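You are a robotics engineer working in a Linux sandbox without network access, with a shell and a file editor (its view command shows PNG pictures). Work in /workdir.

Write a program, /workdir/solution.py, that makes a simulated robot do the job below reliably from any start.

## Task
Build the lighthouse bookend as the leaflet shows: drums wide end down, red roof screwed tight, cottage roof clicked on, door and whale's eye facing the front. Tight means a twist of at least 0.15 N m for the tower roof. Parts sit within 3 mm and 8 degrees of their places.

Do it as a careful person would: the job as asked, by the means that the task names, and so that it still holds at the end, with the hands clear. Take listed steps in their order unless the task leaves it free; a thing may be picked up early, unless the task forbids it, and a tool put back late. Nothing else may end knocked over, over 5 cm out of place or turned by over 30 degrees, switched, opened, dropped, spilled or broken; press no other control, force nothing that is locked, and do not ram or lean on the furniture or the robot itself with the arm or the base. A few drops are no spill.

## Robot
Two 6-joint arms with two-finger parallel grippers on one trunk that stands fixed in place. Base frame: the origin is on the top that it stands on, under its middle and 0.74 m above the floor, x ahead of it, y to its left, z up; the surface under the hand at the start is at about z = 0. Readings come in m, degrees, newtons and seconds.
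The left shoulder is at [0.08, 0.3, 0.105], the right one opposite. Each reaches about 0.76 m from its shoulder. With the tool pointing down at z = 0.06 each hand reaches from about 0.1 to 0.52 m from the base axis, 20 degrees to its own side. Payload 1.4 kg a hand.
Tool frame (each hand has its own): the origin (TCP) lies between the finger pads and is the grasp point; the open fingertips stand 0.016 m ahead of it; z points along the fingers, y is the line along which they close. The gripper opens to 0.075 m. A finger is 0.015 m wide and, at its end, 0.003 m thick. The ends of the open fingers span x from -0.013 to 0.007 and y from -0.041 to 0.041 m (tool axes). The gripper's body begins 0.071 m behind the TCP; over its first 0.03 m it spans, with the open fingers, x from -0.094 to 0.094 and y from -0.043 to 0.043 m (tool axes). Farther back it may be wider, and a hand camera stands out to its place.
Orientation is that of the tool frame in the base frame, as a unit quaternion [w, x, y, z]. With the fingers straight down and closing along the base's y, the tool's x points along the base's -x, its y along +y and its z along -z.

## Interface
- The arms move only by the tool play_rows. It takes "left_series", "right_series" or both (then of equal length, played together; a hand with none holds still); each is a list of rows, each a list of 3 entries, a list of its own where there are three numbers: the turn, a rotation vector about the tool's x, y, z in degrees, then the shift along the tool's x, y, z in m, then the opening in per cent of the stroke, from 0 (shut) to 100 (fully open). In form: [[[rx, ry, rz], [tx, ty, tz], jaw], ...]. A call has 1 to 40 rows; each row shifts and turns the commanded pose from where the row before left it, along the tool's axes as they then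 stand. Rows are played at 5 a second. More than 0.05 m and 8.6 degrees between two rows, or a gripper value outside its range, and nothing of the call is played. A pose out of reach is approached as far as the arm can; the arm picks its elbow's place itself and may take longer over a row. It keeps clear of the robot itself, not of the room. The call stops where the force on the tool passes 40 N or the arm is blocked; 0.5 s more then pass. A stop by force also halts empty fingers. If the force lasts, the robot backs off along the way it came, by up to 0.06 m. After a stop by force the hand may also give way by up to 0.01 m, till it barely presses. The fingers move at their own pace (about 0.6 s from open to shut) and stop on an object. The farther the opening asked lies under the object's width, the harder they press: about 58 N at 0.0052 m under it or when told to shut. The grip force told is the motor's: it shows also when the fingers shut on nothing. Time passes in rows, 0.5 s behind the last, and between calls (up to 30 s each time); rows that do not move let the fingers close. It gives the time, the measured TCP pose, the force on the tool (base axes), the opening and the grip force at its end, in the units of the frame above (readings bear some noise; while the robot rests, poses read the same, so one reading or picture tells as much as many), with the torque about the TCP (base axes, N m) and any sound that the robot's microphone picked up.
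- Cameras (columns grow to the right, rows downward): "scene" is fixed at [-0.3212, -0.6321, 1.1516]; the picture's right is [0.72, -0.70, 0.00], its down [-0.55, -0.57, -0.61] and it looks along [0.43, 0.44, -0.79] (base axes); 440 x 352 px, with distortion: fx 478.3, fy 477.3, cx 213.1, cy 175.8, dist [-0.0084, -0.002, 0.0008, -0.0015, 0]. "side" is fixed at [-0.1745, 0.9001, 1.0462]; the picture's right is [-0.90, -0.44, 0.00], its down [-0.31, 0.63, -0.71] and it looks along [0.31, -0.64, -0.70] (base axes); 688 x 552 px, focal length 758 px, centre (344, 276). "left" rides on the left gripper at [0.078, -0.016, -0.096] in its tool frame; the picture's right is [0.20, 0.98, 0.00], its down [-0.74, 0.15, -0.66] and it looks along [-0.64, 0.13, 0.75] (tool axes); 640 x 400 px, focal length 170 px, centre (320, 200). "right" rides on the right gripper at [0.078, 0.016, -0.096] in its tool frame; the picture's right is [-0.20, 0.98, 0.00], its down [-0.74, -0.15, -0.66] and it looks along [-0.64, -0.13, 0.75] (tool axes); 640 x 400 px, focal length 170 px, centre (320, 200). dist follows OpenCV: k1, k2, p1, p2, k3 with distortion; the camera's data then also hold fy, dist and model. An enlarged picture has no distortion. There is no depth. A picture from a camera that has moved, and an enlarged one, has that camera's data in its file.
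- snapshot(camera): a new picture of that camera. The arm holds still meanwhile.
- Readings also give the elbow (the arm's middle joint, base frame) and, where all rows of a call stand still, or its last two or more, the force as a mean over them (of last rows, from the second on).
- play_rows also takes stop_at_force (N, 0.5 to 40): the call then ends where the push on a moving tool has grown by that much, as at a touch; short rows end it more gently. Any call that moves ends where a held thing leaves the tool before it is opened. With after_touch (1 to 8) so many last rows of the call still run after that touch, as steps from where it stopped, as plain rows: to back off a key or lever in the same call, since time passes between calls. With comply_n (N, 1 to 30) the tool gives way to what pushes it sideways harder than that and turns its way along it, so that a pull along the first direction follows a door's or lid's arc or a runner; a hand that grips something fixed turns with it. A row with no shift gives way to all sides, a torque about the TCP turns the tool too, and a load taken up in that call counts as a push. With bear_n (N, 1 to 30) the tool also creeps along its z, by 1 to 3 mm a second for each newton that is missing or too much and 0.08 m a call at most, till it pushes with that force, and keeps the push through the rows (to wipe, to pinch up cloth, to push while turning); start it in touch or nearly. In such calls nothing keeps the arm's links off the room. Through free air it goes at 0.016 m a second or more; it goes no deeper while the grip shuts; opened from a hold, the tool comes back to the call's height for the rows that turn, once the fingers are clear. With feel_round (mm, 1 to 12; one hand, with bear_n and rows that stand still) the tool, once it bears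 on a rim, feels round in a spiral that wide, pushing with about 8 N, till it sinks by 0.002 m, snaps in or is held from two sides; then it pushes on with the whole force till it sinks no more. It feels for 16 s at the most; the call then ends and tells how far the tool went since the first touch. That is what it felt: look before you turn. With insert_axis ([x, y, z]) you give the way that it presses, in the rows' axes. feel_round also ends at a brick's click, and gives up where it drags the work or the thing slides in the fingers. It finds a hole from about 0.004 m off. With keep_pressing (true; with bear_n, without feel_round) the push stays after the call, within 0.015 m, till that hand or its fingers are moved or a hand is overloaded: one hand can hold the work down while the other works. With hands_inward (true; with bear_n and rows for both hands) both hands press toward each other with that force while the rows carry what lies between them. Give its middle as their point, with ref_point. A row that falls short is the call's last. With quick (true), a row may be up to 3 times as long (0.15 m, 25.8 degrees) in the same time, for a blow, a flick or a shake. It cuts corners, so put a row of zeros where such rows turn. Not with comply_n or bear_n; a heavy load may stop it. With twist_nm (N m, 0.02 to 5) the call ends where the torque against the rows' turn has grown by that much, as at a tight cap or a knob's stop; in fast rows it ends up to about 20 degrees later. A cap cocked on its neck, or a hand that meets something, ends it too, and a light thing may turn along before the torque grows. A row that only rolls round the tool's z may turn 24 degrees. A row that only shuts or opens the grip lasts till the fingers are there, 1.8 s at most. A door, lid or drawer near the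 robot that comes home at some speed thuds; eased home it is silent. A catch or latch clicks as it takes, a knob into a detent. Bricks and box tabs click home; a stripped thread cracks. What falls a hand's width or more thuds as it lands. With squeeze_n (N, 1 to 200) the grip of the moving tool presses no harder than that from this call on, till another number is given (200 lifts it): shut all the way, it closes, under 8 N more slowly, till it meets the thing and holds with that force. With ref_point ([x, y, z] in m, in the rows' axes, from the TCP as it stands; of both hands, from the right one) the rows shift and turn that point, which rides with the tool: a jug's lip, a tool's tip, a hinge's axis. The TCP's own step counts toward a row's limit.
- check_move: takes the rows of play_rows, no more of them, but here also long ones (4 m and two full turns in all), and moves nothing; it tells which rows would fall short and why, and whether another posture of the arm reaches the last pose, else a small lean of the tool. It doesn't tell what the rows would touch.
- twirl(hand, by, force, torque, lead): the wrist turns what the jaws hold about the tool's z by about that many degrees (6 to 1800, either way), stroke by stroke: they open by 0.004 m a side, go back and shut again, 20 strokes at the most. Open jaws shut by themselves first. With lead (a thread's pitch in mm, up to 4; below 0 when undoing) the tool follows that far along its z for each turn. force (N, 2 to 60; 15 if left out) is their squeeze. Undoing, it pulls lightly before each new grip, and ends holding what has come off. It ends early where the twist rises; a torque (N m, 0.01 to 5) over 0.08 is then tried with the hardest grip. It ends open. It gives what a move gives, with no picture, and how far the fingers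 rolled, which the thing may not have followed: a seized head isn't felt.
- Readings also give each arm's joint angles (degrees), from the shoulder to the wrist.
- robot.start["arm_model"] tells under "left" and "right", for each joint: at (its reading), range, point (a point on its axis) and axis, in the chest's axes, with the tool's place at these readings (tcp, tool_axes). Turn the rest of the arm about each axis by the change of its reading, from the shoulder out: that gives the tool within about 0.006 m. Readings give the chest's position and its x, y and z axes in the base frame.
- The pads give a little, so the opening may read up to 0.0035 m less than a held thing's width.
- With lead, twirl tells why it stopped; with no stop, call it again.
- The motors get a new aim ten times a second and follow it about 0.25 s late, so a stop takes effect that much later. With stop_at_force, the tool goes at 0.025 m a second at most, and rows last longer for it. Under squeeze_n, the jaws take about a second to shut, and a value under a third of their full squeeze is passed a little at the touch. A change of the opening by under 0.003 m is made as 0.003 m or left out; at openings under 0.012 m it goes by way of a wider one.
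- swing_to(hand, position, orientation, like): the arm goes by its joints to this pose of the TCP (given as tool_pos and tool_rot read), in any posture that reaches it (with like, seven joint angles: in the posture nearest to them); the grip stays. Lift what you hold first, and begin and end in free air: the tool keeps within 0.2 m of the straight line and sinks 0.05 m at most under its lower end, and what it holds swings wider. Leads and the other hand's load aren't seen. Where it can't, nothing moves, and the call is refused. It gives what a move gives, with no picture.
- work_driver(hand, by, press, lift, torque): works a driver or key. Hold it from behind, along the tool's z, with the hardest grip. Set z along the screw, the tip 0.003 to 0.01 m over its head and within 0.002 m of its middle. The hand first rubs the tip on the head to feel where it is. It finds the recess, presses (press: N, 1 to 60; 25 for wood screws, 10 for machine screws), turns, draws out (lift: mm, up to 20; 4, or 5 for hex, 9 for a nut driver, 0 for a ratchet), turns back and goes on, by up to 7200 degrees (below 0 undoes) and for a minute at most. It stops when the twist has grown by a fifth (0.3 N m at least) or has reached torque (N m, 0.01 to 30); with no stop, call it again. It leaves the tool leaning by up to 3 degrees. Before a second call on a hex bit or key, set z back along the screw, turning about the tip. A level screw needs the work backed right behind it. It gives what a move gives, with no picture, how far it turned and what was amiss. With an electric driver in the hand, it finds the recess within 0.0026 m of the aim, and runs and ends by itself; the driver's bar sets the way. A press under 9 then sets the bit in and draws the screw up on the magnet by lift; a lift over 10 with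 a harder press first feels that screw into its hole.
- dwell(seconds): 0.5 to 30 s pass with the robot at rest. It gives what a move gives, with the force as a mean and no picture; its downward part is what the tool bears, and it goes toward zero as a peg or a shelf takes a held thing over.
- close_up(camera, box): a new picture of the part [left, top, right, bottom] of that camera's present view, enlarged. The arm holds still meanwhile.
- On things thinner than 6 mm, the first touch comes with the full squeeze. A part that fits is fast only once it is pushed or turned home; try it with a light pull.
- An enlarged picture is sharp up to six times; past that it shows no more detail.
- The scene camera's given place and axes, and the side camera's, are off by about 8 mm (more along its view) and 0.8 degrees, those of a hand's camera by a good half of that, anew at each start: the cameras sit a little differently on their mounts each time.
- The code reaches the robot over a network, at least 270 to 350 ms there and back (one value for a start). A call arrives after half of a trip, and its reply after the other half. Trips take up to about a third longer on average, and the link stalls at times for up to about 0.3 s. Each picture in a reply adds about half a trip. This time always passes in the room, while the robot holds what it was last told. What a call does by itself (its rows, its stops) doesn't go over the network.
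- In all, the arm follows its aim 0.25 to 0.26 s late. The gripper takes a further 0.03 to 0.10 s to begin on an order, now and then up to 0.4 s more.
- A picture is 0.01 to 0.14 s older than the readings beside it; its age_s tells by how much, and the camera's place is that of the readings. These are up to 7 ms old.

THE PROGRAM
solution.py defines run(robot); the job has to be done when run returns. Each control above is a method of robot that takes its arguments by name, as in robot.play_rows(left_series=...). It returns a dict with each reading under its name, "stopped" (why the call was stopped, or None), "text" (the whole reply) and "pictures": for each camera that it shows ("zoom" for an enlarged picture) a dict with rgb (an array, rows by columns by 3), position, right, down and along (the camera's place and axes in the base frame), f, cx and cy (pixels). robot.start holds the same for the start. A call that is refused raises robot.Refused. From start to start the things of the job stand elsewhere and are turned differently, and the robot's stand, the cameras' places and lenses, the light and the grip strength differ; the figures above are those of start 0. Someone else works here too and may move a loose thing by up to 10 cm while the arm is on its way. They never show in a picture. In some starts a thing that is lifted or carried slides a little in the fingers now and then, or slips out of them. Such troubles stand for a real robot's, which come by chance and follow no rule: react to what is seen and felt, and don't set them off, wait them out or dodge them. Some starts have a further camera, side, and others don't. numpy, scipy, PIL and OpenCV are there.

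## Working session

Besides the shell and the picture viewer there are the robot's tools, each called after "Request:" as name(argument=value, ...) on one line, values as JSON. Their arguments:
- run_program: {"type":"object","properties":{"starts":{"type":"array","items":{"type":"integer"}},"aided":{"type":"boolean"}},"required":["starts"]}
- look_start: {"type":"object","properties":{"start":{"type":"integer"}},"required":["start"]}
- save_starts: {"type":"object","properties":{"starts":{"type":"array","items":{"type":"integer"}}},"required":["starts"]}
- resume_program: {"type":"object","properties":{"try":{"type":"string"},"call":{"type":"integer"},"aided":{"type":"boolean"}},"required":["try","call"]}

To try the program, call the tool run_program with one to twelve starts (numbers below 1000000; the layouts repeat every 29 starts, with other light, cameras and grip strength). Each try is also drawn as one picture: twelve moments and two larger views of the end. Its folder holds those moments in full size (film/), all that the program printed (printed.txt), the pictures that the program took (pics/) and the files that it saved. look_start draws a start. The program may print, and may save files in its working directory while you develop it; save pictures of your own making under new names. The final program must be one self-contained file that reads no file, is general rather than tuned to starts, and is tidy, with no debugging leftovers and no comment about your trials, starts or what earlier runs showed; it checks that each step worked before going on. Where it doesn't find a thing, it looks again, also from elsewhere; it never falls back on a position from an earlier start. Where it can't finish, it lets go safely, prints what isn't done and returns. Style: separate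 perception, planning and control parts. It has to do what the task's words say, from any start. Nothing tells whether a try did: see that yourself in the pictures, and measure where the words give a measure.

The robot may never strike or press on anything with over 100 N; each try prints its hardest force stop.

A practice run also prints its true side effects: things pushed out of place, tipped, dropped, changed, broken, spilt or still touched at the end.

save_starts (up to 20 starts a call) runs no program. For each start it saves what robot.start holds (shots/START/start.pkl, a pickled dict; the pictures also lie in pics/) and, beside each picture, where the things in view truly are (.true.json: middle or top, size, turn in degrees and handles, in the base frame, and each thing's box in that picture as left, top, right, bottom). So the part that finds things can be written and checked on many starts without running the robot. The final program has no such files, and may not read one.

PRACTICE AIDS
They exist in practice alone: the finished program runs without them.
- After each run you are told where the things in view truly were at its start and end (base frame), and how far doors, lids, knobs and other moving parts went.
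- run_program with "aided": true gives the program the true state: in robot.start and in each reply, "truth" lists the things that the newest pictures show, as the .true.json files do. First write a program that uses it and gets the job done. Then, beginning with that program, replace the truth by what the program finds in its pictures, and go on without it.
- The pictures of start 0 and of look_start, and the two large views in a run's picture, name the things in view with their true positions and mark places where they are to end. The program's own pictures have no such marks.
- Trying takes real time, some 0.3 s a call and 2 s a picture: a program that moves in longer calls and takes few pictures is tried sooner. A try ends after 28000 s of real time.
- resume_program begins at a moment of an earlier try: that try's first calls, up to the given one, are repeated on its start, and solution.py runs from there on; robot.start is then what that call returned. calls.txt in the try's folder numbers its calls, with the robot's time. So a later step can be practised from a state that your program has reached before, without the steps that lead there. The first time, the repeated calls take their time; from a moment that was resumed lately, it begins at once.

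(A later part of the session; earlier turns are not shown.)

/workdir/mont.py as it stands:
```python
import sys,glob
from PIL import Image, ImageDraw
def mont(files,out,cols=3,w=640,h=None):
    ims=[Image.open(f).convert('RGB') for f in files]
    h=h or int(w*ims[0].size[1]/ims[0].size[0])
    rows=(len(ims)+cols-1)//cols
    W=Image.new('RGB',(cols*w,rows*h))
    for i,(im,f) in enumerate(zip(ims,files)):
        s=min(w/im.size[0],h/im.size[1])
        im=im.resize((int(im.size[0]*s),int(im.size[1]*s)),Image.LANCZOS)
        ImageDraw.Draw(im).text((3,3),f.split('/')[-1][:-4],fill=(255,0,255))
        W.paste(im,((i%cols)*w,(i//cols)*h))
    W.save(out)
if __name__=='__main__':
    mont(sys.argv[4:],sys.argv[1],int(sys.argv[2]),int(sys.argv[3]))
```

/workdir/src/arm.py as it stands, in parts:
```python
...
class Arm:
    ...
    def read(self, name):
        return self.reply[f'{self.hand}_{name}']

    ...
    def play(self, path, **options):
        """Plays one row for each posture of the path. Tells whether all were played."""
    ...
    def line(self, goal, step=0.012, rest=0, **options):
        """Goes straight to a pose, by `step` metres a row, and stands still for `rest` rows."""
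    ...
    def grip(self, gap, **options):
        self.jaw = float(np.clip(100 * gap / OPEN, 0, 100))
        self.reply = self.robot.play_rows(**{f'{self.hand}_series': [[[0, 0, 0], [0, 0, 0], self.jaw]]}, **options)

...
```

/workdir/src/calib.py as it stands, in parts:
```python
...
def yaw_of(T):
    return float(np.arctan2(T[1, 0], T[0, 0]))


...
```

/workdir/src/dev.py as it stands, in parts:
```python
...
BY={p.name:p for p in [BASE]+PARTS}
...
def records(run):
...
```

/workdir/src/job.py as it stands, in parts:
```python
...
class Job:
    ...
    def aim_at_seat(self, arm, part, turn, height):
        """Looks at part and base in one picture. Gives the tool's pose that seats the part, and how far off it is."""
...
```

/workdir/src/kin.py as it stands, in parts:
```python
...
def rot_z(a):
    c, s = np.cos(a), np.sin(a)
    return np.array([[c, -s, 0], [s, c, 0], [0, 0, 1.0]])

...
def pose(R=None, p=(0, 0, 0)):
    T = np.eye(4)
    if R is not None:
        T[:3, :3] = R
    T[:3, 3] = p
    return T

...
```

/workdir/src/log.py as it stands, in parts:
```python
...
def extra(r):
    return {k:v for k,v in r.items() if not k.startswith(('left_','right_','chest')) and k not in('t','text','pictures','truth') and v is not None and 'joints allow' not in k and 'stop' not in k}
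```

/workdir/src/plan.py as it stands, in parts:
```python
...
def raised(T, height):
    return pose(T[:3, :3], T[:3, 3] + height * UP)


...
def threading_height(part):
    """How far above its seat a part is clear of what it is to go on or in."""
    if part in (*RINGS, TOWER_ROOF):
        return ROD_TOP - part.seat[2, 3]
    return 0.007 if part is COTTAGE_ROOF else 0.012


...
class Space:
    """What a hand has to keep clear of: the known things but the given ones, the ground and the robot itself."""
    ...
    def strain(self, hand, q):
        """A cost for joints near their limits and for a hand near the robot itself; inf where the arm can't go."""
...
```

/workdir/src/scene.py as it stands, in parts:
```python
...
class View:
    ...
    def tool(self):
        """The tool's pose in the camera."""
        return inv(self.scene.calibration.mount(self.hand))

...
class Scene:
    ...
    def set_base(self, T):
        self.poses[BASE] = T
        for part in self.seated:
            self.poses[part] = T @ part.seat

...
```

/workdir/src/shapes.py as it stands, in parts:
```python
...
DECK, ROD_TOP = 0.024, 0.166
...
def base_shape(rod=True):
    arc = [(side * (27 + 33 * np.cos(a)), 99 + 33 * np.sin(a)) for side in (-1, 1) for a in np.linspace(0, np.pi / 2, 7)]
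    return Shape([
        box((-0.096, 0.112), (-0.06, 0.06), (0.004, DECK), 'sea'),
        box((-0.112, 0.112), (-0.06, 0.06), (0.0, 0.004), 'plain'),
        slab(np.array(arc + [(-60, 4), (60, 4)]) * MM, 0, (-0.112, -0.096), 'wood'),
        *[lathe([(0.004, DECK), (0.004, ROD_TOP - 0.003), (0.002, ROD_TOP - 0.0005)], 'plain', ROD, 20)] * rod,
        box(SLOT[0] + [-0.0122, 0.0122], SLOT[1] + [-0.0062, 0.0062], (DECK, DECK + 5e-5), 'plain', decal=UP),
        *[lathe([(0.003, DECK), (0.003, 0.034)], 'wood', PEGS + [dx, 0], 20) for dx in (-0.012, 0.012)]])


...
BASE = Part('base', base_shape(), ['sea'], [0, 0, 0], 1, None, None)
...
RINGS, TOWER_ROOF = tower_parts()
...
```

```bash
cd /workdir; python - <<'E'
s=open('src/shapes.py').read()
s=s.replace("(side * (27 + 33 * np.cos(a)), 99 + 33 * np.sin(a))","(side * (29 + 31 * np.cos(a)), 100 + 31 * np.sin(a))").replace("(0.003, 0.034)]","(0.003, DECK + 0.011)]")
open('src/shapes.py','w').write(s)
open('src/resume.py','w').write('''from job import *
import dev
def resume(robot,run,call):
    r=[r for r in dev.records(run) if r['call']>call][0]; job=Job(robot); sc=job.scene; BY=dev.BY
    sc.calibration.state,sc.calibration.covariance=r['cal']; sc.tints=dict(r['tints']); sc.poses={BY[n]:T for n,T in r['poses'].items()}
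    sc.held={h:(BY[n],T) for h,(n,T) in r['held'].items()}; sc.seated=[BY[n] for n in r['seated']]; sc.calibrated=set(r['calibrated']); sc.set_base(sc.poses[BASE])
    if 'votes' in r: sc.ground.votes=r['votes']
    for h,a in job.arms.items():
        a.trust=0
        if h in sc.held: a.jaw=0.0
    return job
''')
E
sed -n 472,480p runs/013_start23/calls.txt
cat > solution.py <<'E'
import sys; sys.path.insert(0,'/workdir/src')
from resume import *
def run(robot):
    robot=Spy(robot); job=resume(robot,'013_start23',473); arm=job.arms['left']; part=TOWER_ROOF; sc=job.scene
    top=threading_height(part)
    goal,miss=job.aim_at_seat(arm,part,0,top+.025)
    aim=goal.copy()
    arm.line(raised(aim,top+.006),.005,rest=1)
    g,miss=job.aim_at_seat(arm,part,0,top+.006); 
    for k in range(4):
        aim[:2,3]+=(g[:3,3]-arm.tool[:3,3])[:2]
        arm.line(raised(aim,top+.008)); arm.line(raised(aim,0.0),.003,rest=1)
        g,miss=job.aim_at_seat(arm,part,0,0); log('F',np.array(arm.read('ft_force')))
        if miss[2,3]<top-.003: break
    axis=(arm.aim@sc.held['left'][1])[:3,3]
    def turned(T,a): return pose(None,axis)@pose(rot_z(a))@pose(None,-axis)@T
    T0=arm.aim; sp=Space(sc,but=[BASE,*RINGS])
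    log('strain',[(a,round(sp.strain('left',ik('left',turned(T0,np.radians(a)))),1)) for a in range(-135,136,15)])
    def swing(a,b,**kw):
        n=int(abs(b-a)/7)+1
        ok=arm.play([ik('left',turned(T0,np.radians(a+(b-a)*k/n))) for k in range(1,n+1)],**kw)
        log('swing',a,b,ok,'at %.0f'%np.degrees(yaw_of(arm.tool@inv(T0))),np.array(arm.read('ft_force')),np.array(arm.read('torque')),extra(arm.reply),tru('tower roof'),tru('base')); return ok
    a=0
    for s in range(7):
        arm.grip(0,squeeze_n=40)
        ok=swing(a,-75,twist_nm=0.2)
        job.aim_at_seat(arm,part,0,0)
        if not ok: break
        arm.grip(.045); swing(-75,75); a=75
    log(L.text)
E
```

```text
472 685.7 s snapshot
473 686.2 s close_up
474 690.7 s play_rows
475 691.0 s snapshot
476 691.4 s close_up
477 692.0 s close_up
478 694.1 s play_rows
479 695.3 s play_rows
480 696.5 s play_rows
```

Request:
resume_program(try="013_start23", call=474, aided=true)

```text
start 23: the program ran to its end; ended at 804 s after 61 calls; force stops 1, the hardest at 40 N; side effects: none; picture: runs/014_start23/film.png
truly, at the start (base frame, m): bookend base middle [0.318, 0.007, 0.083], turned -4.0 degrees; rock disc middle [0.135, 0.151, 0.007], turned 65.0 degrees; large red drum middle [0.328, 0.435, 0.018], turned -91.0 degrees; large white drum middle [0.314, 0.36, 0.018], turned -125.0 degrees; small red drum middle [0.325, 0.265, 0.016], turned -91.0 degrees; small white drum middle [0.259, 0.431, 0.016], turned 9.0 degrees; gallery disc middle [0.211, 0.368, 0.012], turned 25.0 degrees; lantern drum middle [0.406, 0.303, 0.016], turned -168.0 degrees; toy cottage middle [0.228, -0.2, 0.023], turned 86.0 degrees; toy whale middle [0.234, -0.309, 0.027], turned -92.0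 degrees; tower roof middle [0.404, 0.397, 0.022], turned -10.0 degrees; cottage roof middle [0.349, -0.196, 0.017], turned -92.0 degrees; tower tray middle [0.326, 0.35, 0.006], turned -91.0 degrees; island tray middle [0.317, -0.255, 0.01], turned -92.0 degrees; lighthouse bookend leaflet middle [0.608, 0.036, 0.133], turned -90.0 degrees
truly, at the end (base frame, m): bookend base middle [0.318, 0.007, 0.083], turned -4.0 degrees; rock disc middle [0.298, 0.026, 0.031], turned -7.0 degrees; large red drum middle [0.297, 0.027, 0.05], turned -168.0 degrees; large white drum middle [0.298, 0.027, 0.074], turned -176.0 degrees; small red drum middle [0.298, 0.026, 0.096], turned -140.0 degrees; small white drum middle [0.297, 0.027, 0.116], turned -71.0 degrees; gallery disc middle [0.298, 0.026, 0.131], turned 5.0 degrees; lantern drum middle [0.298, 0.027, 0.147], turned 132.0 degrees; toy cottage middle [0.386, 0.029, 0.041], turned -4.0 degrees; toy whale middle [0.358, -0.034, 0.031], turned -4.0 degrees; tower roof middle [0.297, 0.026, 0.173], turned 56.0 degrees; cottage roof middle [0.386, 0.029, 0.061], turned -3.0 degrees; lighthouse bookend leaflet middle [0.608, 0.036, 0.133], turned -90.0 degrees; island tray middle [0.317, -0.255, 0.01], turned -92.0 degrees; tower tray middle [0.326, 0.35, 0.006], turned -91.0 degrees
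```

```bash
cd /workdir; W=260 ./lg 014_start23 | head -70; tail -32 runs/014_start23/log.txt | grep -v -e left_ -e right_ | tail -5 | cut -c1-300
```

```text
 2 0.0 in hand 0.97 0.97 0.98 [0.1 0.2 -0.0 deg | 0.0 0.1 -0.1 mm]
 3 0.0 aim 0.74 [0.0 0.1 -0.0 deg | -3.3 -1.3 1.2 mm] T [0.294, 0.028, 0.205] -74.0
 6 695.5 in hand 0.95 0.95 0.98 [-0.2 0.2 0.0 deg | -0.1 -0.1 0.0 mm]
 7 695.5 aim 0.99 [-0.2 0.7 0.0 deg | 3.1 1.1 -3.0 mm] T [0.299, 0.025, 0.184] -75.0
 11 700.7 in hand 0.95 0.95 0.97 [-0.3 0.8 -0.0 deg | 0.0 -0.0 -0.3 mm]
 12 700.7 aim 0.94 [0.1 0.1 -0.0 deg | 1.2 0.7 4.7 mm] T [0.298, 0.026, 0.176] -77.0
 12 700.7 F [ 0.6 -1.6 5.2]
 12 700.7 strain [(-135, inf), (-120, inf), (-105, inf), (-90, inf), (-75, inf), (-60, 0.2), (-45, 0), (-30, 0), (-15, 0), (0, 0), (15, 0), (30, 0), (45, 0), (60, 0.0), (75, 0.6), (90, inf), (105, inf), (120, inf), (135, inf)]
 14 707.1 swing 0 -75 True at -74 [-3.1 0.8 0.1] [0.13 0.04 0.05] {} T [0.318, 0.007, 0.083] -4.0
 16 707.1 in hand 0.95 0.95 0.98 [-0.8 -1.2 -0.0 deg | -0.1 -0.1 0.2 mm]
 17 707.1 aim 0.84 [0.1 -0.2 0.0 deg | 0.4 0.3 3.6 mm] T [0.297, 0.026, 0.176] -152.0
 19 715.0 swing -75 75 True at 74 [ 1.3 -0.4 1.2] [-0.04 0.02 -0.04] {} T [0.318, 0.007, 0.083] -4.0
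 21 721.8 swing 75 -75 True at -75 [-1.7 1.7 -0.3] [-0.04 0.05 0.07] {} T [0.318, 0.007, 0.083] -4.0
 23 721.8 in hand 0.32 0.32 0.81 [1.1 0.1 -0.0 deg | -0.7 -0.2 0.5 mm]
 24 721.8 aim 0.83 [-0.9 0.1 0.0 deg | 0.8 0.3 -3.5 mm] T [0.297, 0.026, 0.175] 57.0
 26 729.7 swing -75 75 True at 75 [ 2.2 -1.8 1.7] [-0.02 0.01 -0.06] {} T [0.318, 0.007, 0.083] -4.0
 28 736.4 swing 75 -75 True at -75 [ 0.1 -1.7 -0.4] [ 0.06 -0.13 0.04] {} T [0.318, 0.007, 0.083] -4.0
 30 736.4 in hand 0.39 0.39 0.80 [1.6 -0.3 -0.0 deg | -1.2 -0.2 0.3 mm]
 31 736.4 aim 0.82 [-0.7 0.1 0.0 deg | 0.1 0.0 -3.1 mm] T [0.298, 0.026, 0.175] -89.0
 33 744.4 swing -75 75 True at 75 [-2.4 5.5 -3.4] [-0.02 -0.06 -0.07] {} T [0.318, 0.007, 0.083] -4.0
 35 751.1 swing 75 -75 True at -74 [-0.4 -0.1 0.2] [0.14 0.2 0.03] {} T [0.318, 0.007, 0.083] -4.0
 37 751.1 in hand 0.78 0.78 0.97 [0.1 1.2 0.0 deg | 2.7 1.1 2.2 mm]
 38 751.1 aim 0.84 [-0.6 1.5 0.0 deg | 2.7 1.2 -0.4 mm] T [0.297, 0.026, 0.174] 128.0
 40 759.0 swing -75 75 True at 75 [-1.1 2.3 -1.3] [-0.02 0.02 -0.07] {} T [0.318, 0.007, 0.083] -4.0
 42 765.8 swing 75 -75 True at -75 [-6.7 4.8 -0.7] [-0.12 -0.06 0.1 ] {} T [0.318, 0.007, 0.083] -4.0
 44 765.8 in hand 0.95 0.95 0.98 [0.9 -1.6 -0.0 deg | -1.9 -0.9 3.2 mm]
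 45 765.8 aim 0.84 [0.0 -0.3 0.0 deg | 0.5 0.2 1.6 mm] T [0.298, 0.026, 0.174] -17.0
 47 773.9 swing -75 75 True at 75 [ 0.5 -2.7 1.2] [ 0.08 -0.01 -0.01] {} T [0.318, 0.007, 0.083] -4.0
 49 780.5 swing 75 -75 True at -75 [-5.6 4.3 -0.3] [-0.06 -0.28 0.07] {} T [0.318, 0.007, 0.083] -4.0
 51 780.5 in hand 0.95 0.95 0.96 [0.2 -0.7 0.0 deg | 1.0 0.2 -0.8 mm]
 52 780.5 aim 0.83 [-0.0 -0.4 -0.0 deg | 0.5 0.4 1.1 mm] T [0.298, 0.026, 0.173] -160.0
 54 788.5 swing -75 75 True at 74 [ 1.7 -1.1 1.5] [ 0.02 0.02 -0.06] {} T [0.318, 0.007, 0.083] -4.0
 56 795.2 swing 75 -75 True at -75 [-2.5 2.9 -0.2] [0.11 0.22 0.05] {} T [0.318, 0.007, 0.083] -4.0
 58 795.2 in hand 0.96 0.96 0.97 [0.1 0.1 0.0 deg | -0.2 -0.1 -1.1 mm]
 59 795.2 aim 0.82 [0.0 -0.4 0.0 deg | 0.4 0.3 0.7 mm] T [0.297, 0.026, 0.173] 56.0
 61 803.4 swing -75 75 True at 75 [-3.5 4.7 -4.3] [ 0.05 -0.06 -0.05] {} T [0.318, 0.007, 0.083] -4.0
 61 803.4 t: 803.4
  61  803.4 t: 803.4
left joints allow a turn about the tool's z of: [30.0, -40.0]
chest position: [-0.0001, -0.0001, 0.1049]
chest axes: [[1.0, 0.0, 0.0], [0.0, 1.0, 0.0], [0.0, 0.0, 1.0]]
stops so far: 1, the hardest at 40 N
```

```bash
cd /workdir; tail -3 runs/014_start23/calls.txt; python mont.py tmp/o.png 2 640 runs/014_start23/d00{1,2,3,4}*.jpg
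python - <<'E'
s=open('/workdir/solution.py').read()
s=s.replace("for s in range(7):","for s in range(12):").replace("        job.aim_at_seat(arm,part,0,0)\n        if not ok: break","        if not ok:\n            arm.grip(0,squeeze_n=200); a=np.degrees(yaw_of(arm.tool@inv(T0))); log(L.text); robot.dwell(seconds=1); log(L.text)\n            swing(a,max(-80,a-30),twist_nm=0.3); log(L.text); job.aim_at_seat(arm,part,0,0); break")
open('/workdir/solution.py','w').write(s)
E
```

```text
533 796.5 s close_up
534 798.1 s play_rows
535 803.4 s play_rows
```

View /workdir/tmp/o.png

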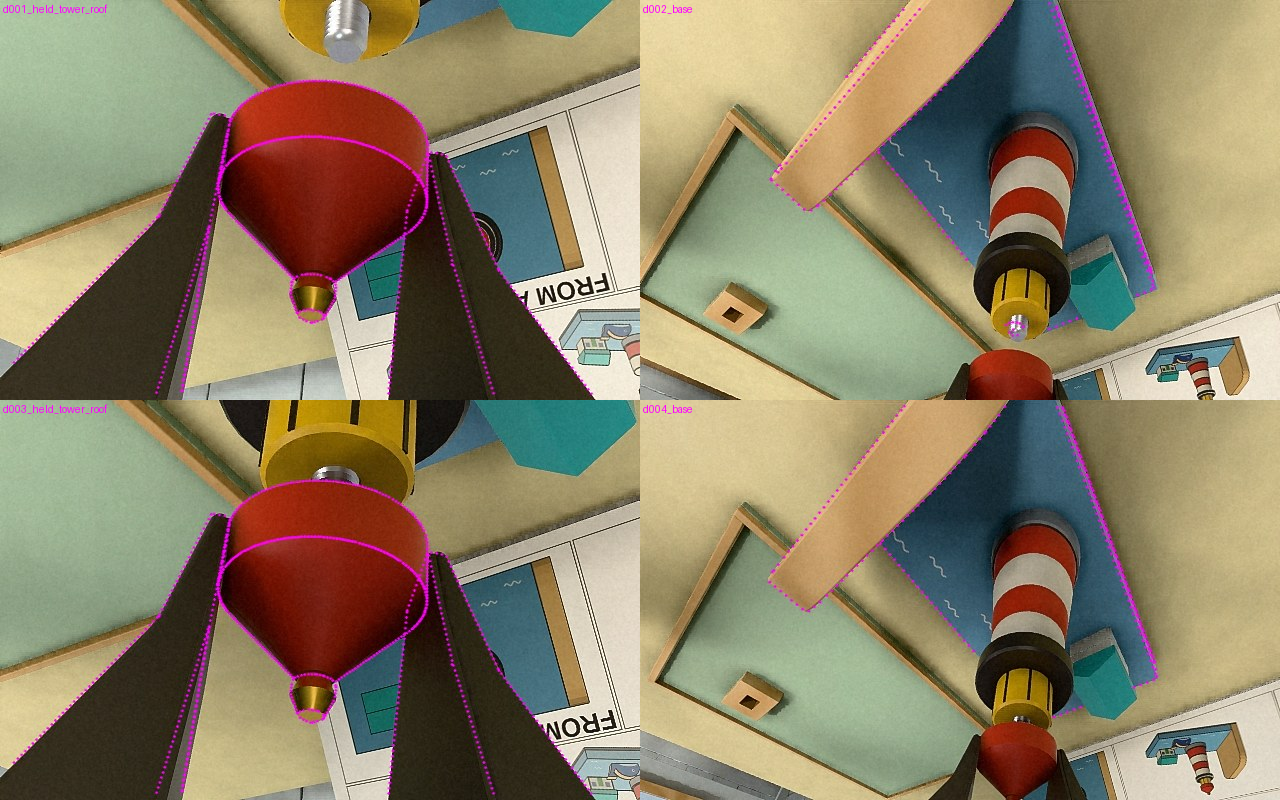

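Request:
resume_program(try="013_start23", call=474, aided=true)

```text
start 23: the program ran to its end; ended at 806 s after 48 calls; force stops 0; side effects: bookend dome is still touched; picture: runs/015_start23/film.png
truly, at the start (base frame, m): bookend base middle [0.318, 0.007, 0.083], turned -4.0 degrees; rock disc middle [0.135, 0.151, 0.007], turned 65.0 degrees; large red drum middle [0.328, 0.435, 0.018], turned -91.0 degrees; large white drum middle [0.314, 0.36, 0.018], turned -125.0 degrees; small red drum middle [0.325, 0.265, 0.016], turned -91.0 degrees; small white drum middle [0.259, 0.431, 0.016], turned 9.0 degrees; gallery disc middle [0.211, 0.368, 0.012], turned 25.0 degrees; lantern drum middle [0.406, 0.303, 0.016], turned -168.0 degrees; toy cottage middle [0.228, -0.2, 0.023], turned 86.0 degrees; toy whale middle [0.234, -0.309, 0.027], turned -92.0 degrees; tower roof middle [0.404, 0.397, 0.022], turned -10.0 degrees; cottage roof middle [0.349, -0.196, 0.017], turned -92.0 degrees; tower tray middle [0.326, 0.35, 0.006], turned -91.0 degrees; island tray middle [0.317, -0.255, 0.01], turned -92.0 degrees; lighthouse bookend leaflet middle [0.608, 0.036, 0.133], turned -90.0 degrees
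truly, at the end (base frame, m): bookend base middle [0.318, 0.007, 0.083], turned -4.0 degrees; rock disc middle [0.298, 0.026, 0.031], turned -7.0 degrees; large red drum middle [0.298, 0.027, 0.05], turned -168.0 degrees; large white drum middle [0.298, 0.027, 0.074], turned -176.0 degrees; small red drum middle [0.298, 0.026, 0.096], turned -140.0 degrees; small white drum middle [0.297, 0.027, 0.116], turned -71.0 degrees; gallery disc middle [0.298, 0.026, 0.131], turned 5.0 degrees; lantern drum middle [0.298, 0.027, 0.147], turned 132.0 degrees; toy cottage middle [0.386, 0.029, 0.041], turned -4.0 degrees; toy whale middle [0.358, -0.034, 0.031], turned -4.0 degrees; tower roof middle [0.298, 0.027, 0.172], turned -84.0 degrees; cottage roof middle [0.386, 0.029, 0.061], turned -3.0 degrees; lighthouse bookend leaflet middle [0.608, 0.036, 0.133], turned -90.0 degrees; island tray middle [0.317, -0.255, 0.01], turned -92.0 degrees; tower tray middle [0.326, 0.35, 0.006], turned -91.0 degrees
```

```bash
cd /workdir; grep -E -e 'swing|stop|aim|left_torque|left_gripper|twist|turn' runs/015_start23/log.txt | grep -v 'joints allow' | tail -26 | cut -c1-330
```

```text
  26  746.7 swing 75 -75 True at -75 [-2.9  2.   0.1] [0.1  0.22 0.03] {} true [0.297, 0.026, 0.174] 128.0 true [0.318, 0.007, 0.083] -4.0
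  28  753.1 swing -75 75 True at 75 [-1.2  2.2 -1.6] [-0.04  0.06 -0.06] {} true [0.298, 0.026, 0.174] 128.0 true [0.318, 0.007, 0.083] -4.0
  30  759.7 swing 75 -75 True at -75 [-2.1  1.7 -0.4] [0.09 0.27 0.05] {} true [0.298, 0.026, 0.174] -17.0 true [0.318, 0.007, 0.083] -4.0
  32  766.1 swing -75 75 True at 75 [ 2.1 -3.   1.3] [ 0.03  0.03 -0.06] {} true [0.298, 0.026, 0.174] -17.0 true [0.318, 0.007, 0.083] -4.0
  34  772.8 swing 75 -75 True at -75 [-1.8  1.1 -0.3] [0.15 0.19 0.07] {} true [0.298, 0.026, 0.173] -160.0 true [0.318, 0.007, 0.083] -4.0
  36  779.3 swing -75 75 True at 74 [-2.7  4.1 -3. ] [-0.06 -0.01 -0.06] {} true [0.298, 0.026, 0.173] -160.0 true [0.318, 0.007, 0.083] -4.0
  38  786.0 swing 75 -75 True at -75 [-1.8 -0.2 -0.4] [0.22 0.08 0.07] {} true [0.298, 0.027, 0.173] 56.0 true [0.318, 0.007, 0.083] -4.0
  40  792.8 swing -75 75 True at 75 [ 1.8 -4.2  2.8] [ 0.04  0.   -0.04] {} true [0.298, 0.027, 0.173] 56.0 true [0.318, 0.007, 0.083] -4.0
  42  799.6    stop stopped in row 21 (left hand): the torque grew by the amount asked; the commanded pose is now the measured one []
  42  799.6 swing 75 -75 False at -64 [ 2.4 -1.1  3. ] [-0.09  0.09 -0.16] {} true [0.298, 0.027, 0.172] -77.0 true [0.318, 0.007, 0.083] -4.0
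left_torque: [-0.04, -0.2, -0.08]
left_gripper_width: 0.0306
left_gripper_force: 55.6
stops so far: 1, the hardest at 40 N
left_torque: [-0.03, -0.11, -0.07]
left_gripper_width: 0.0306
left_gripper_force: 55.9
stops so far: 1, the hardest at 40 N
  45  804.4    stop stopped in row 3 (left hand): the torque grew by the amount asked; the commanded pose is now the measured one []
  45  804.4 swing -64.48 -80 False at -72 [0.9 0.6 1.6] [-0.22 -0.28 -0.12] {} true [0.298, 0.027, 0.172] -84.0 true [0.318, 0.007, 0.083] -4.0
left_torque: [-0.22, -0.28, -0.12]
left_gripper_width: 0.0304
left_gripper_force: 56.1
stops so far: 1, the hardest at 40 N
stopped in row 3 (left hand): the torque grew by the amount asked; the commanded pose is now the measured one
  48  804.4   aim 0.82 [0.0 -0.3 0.0 deg | 0.4 0.3 0.2 mm] true [0.318, 0.007, 0.083] -4.0 true [0.298, 0.027, 0.172] -84.0
```

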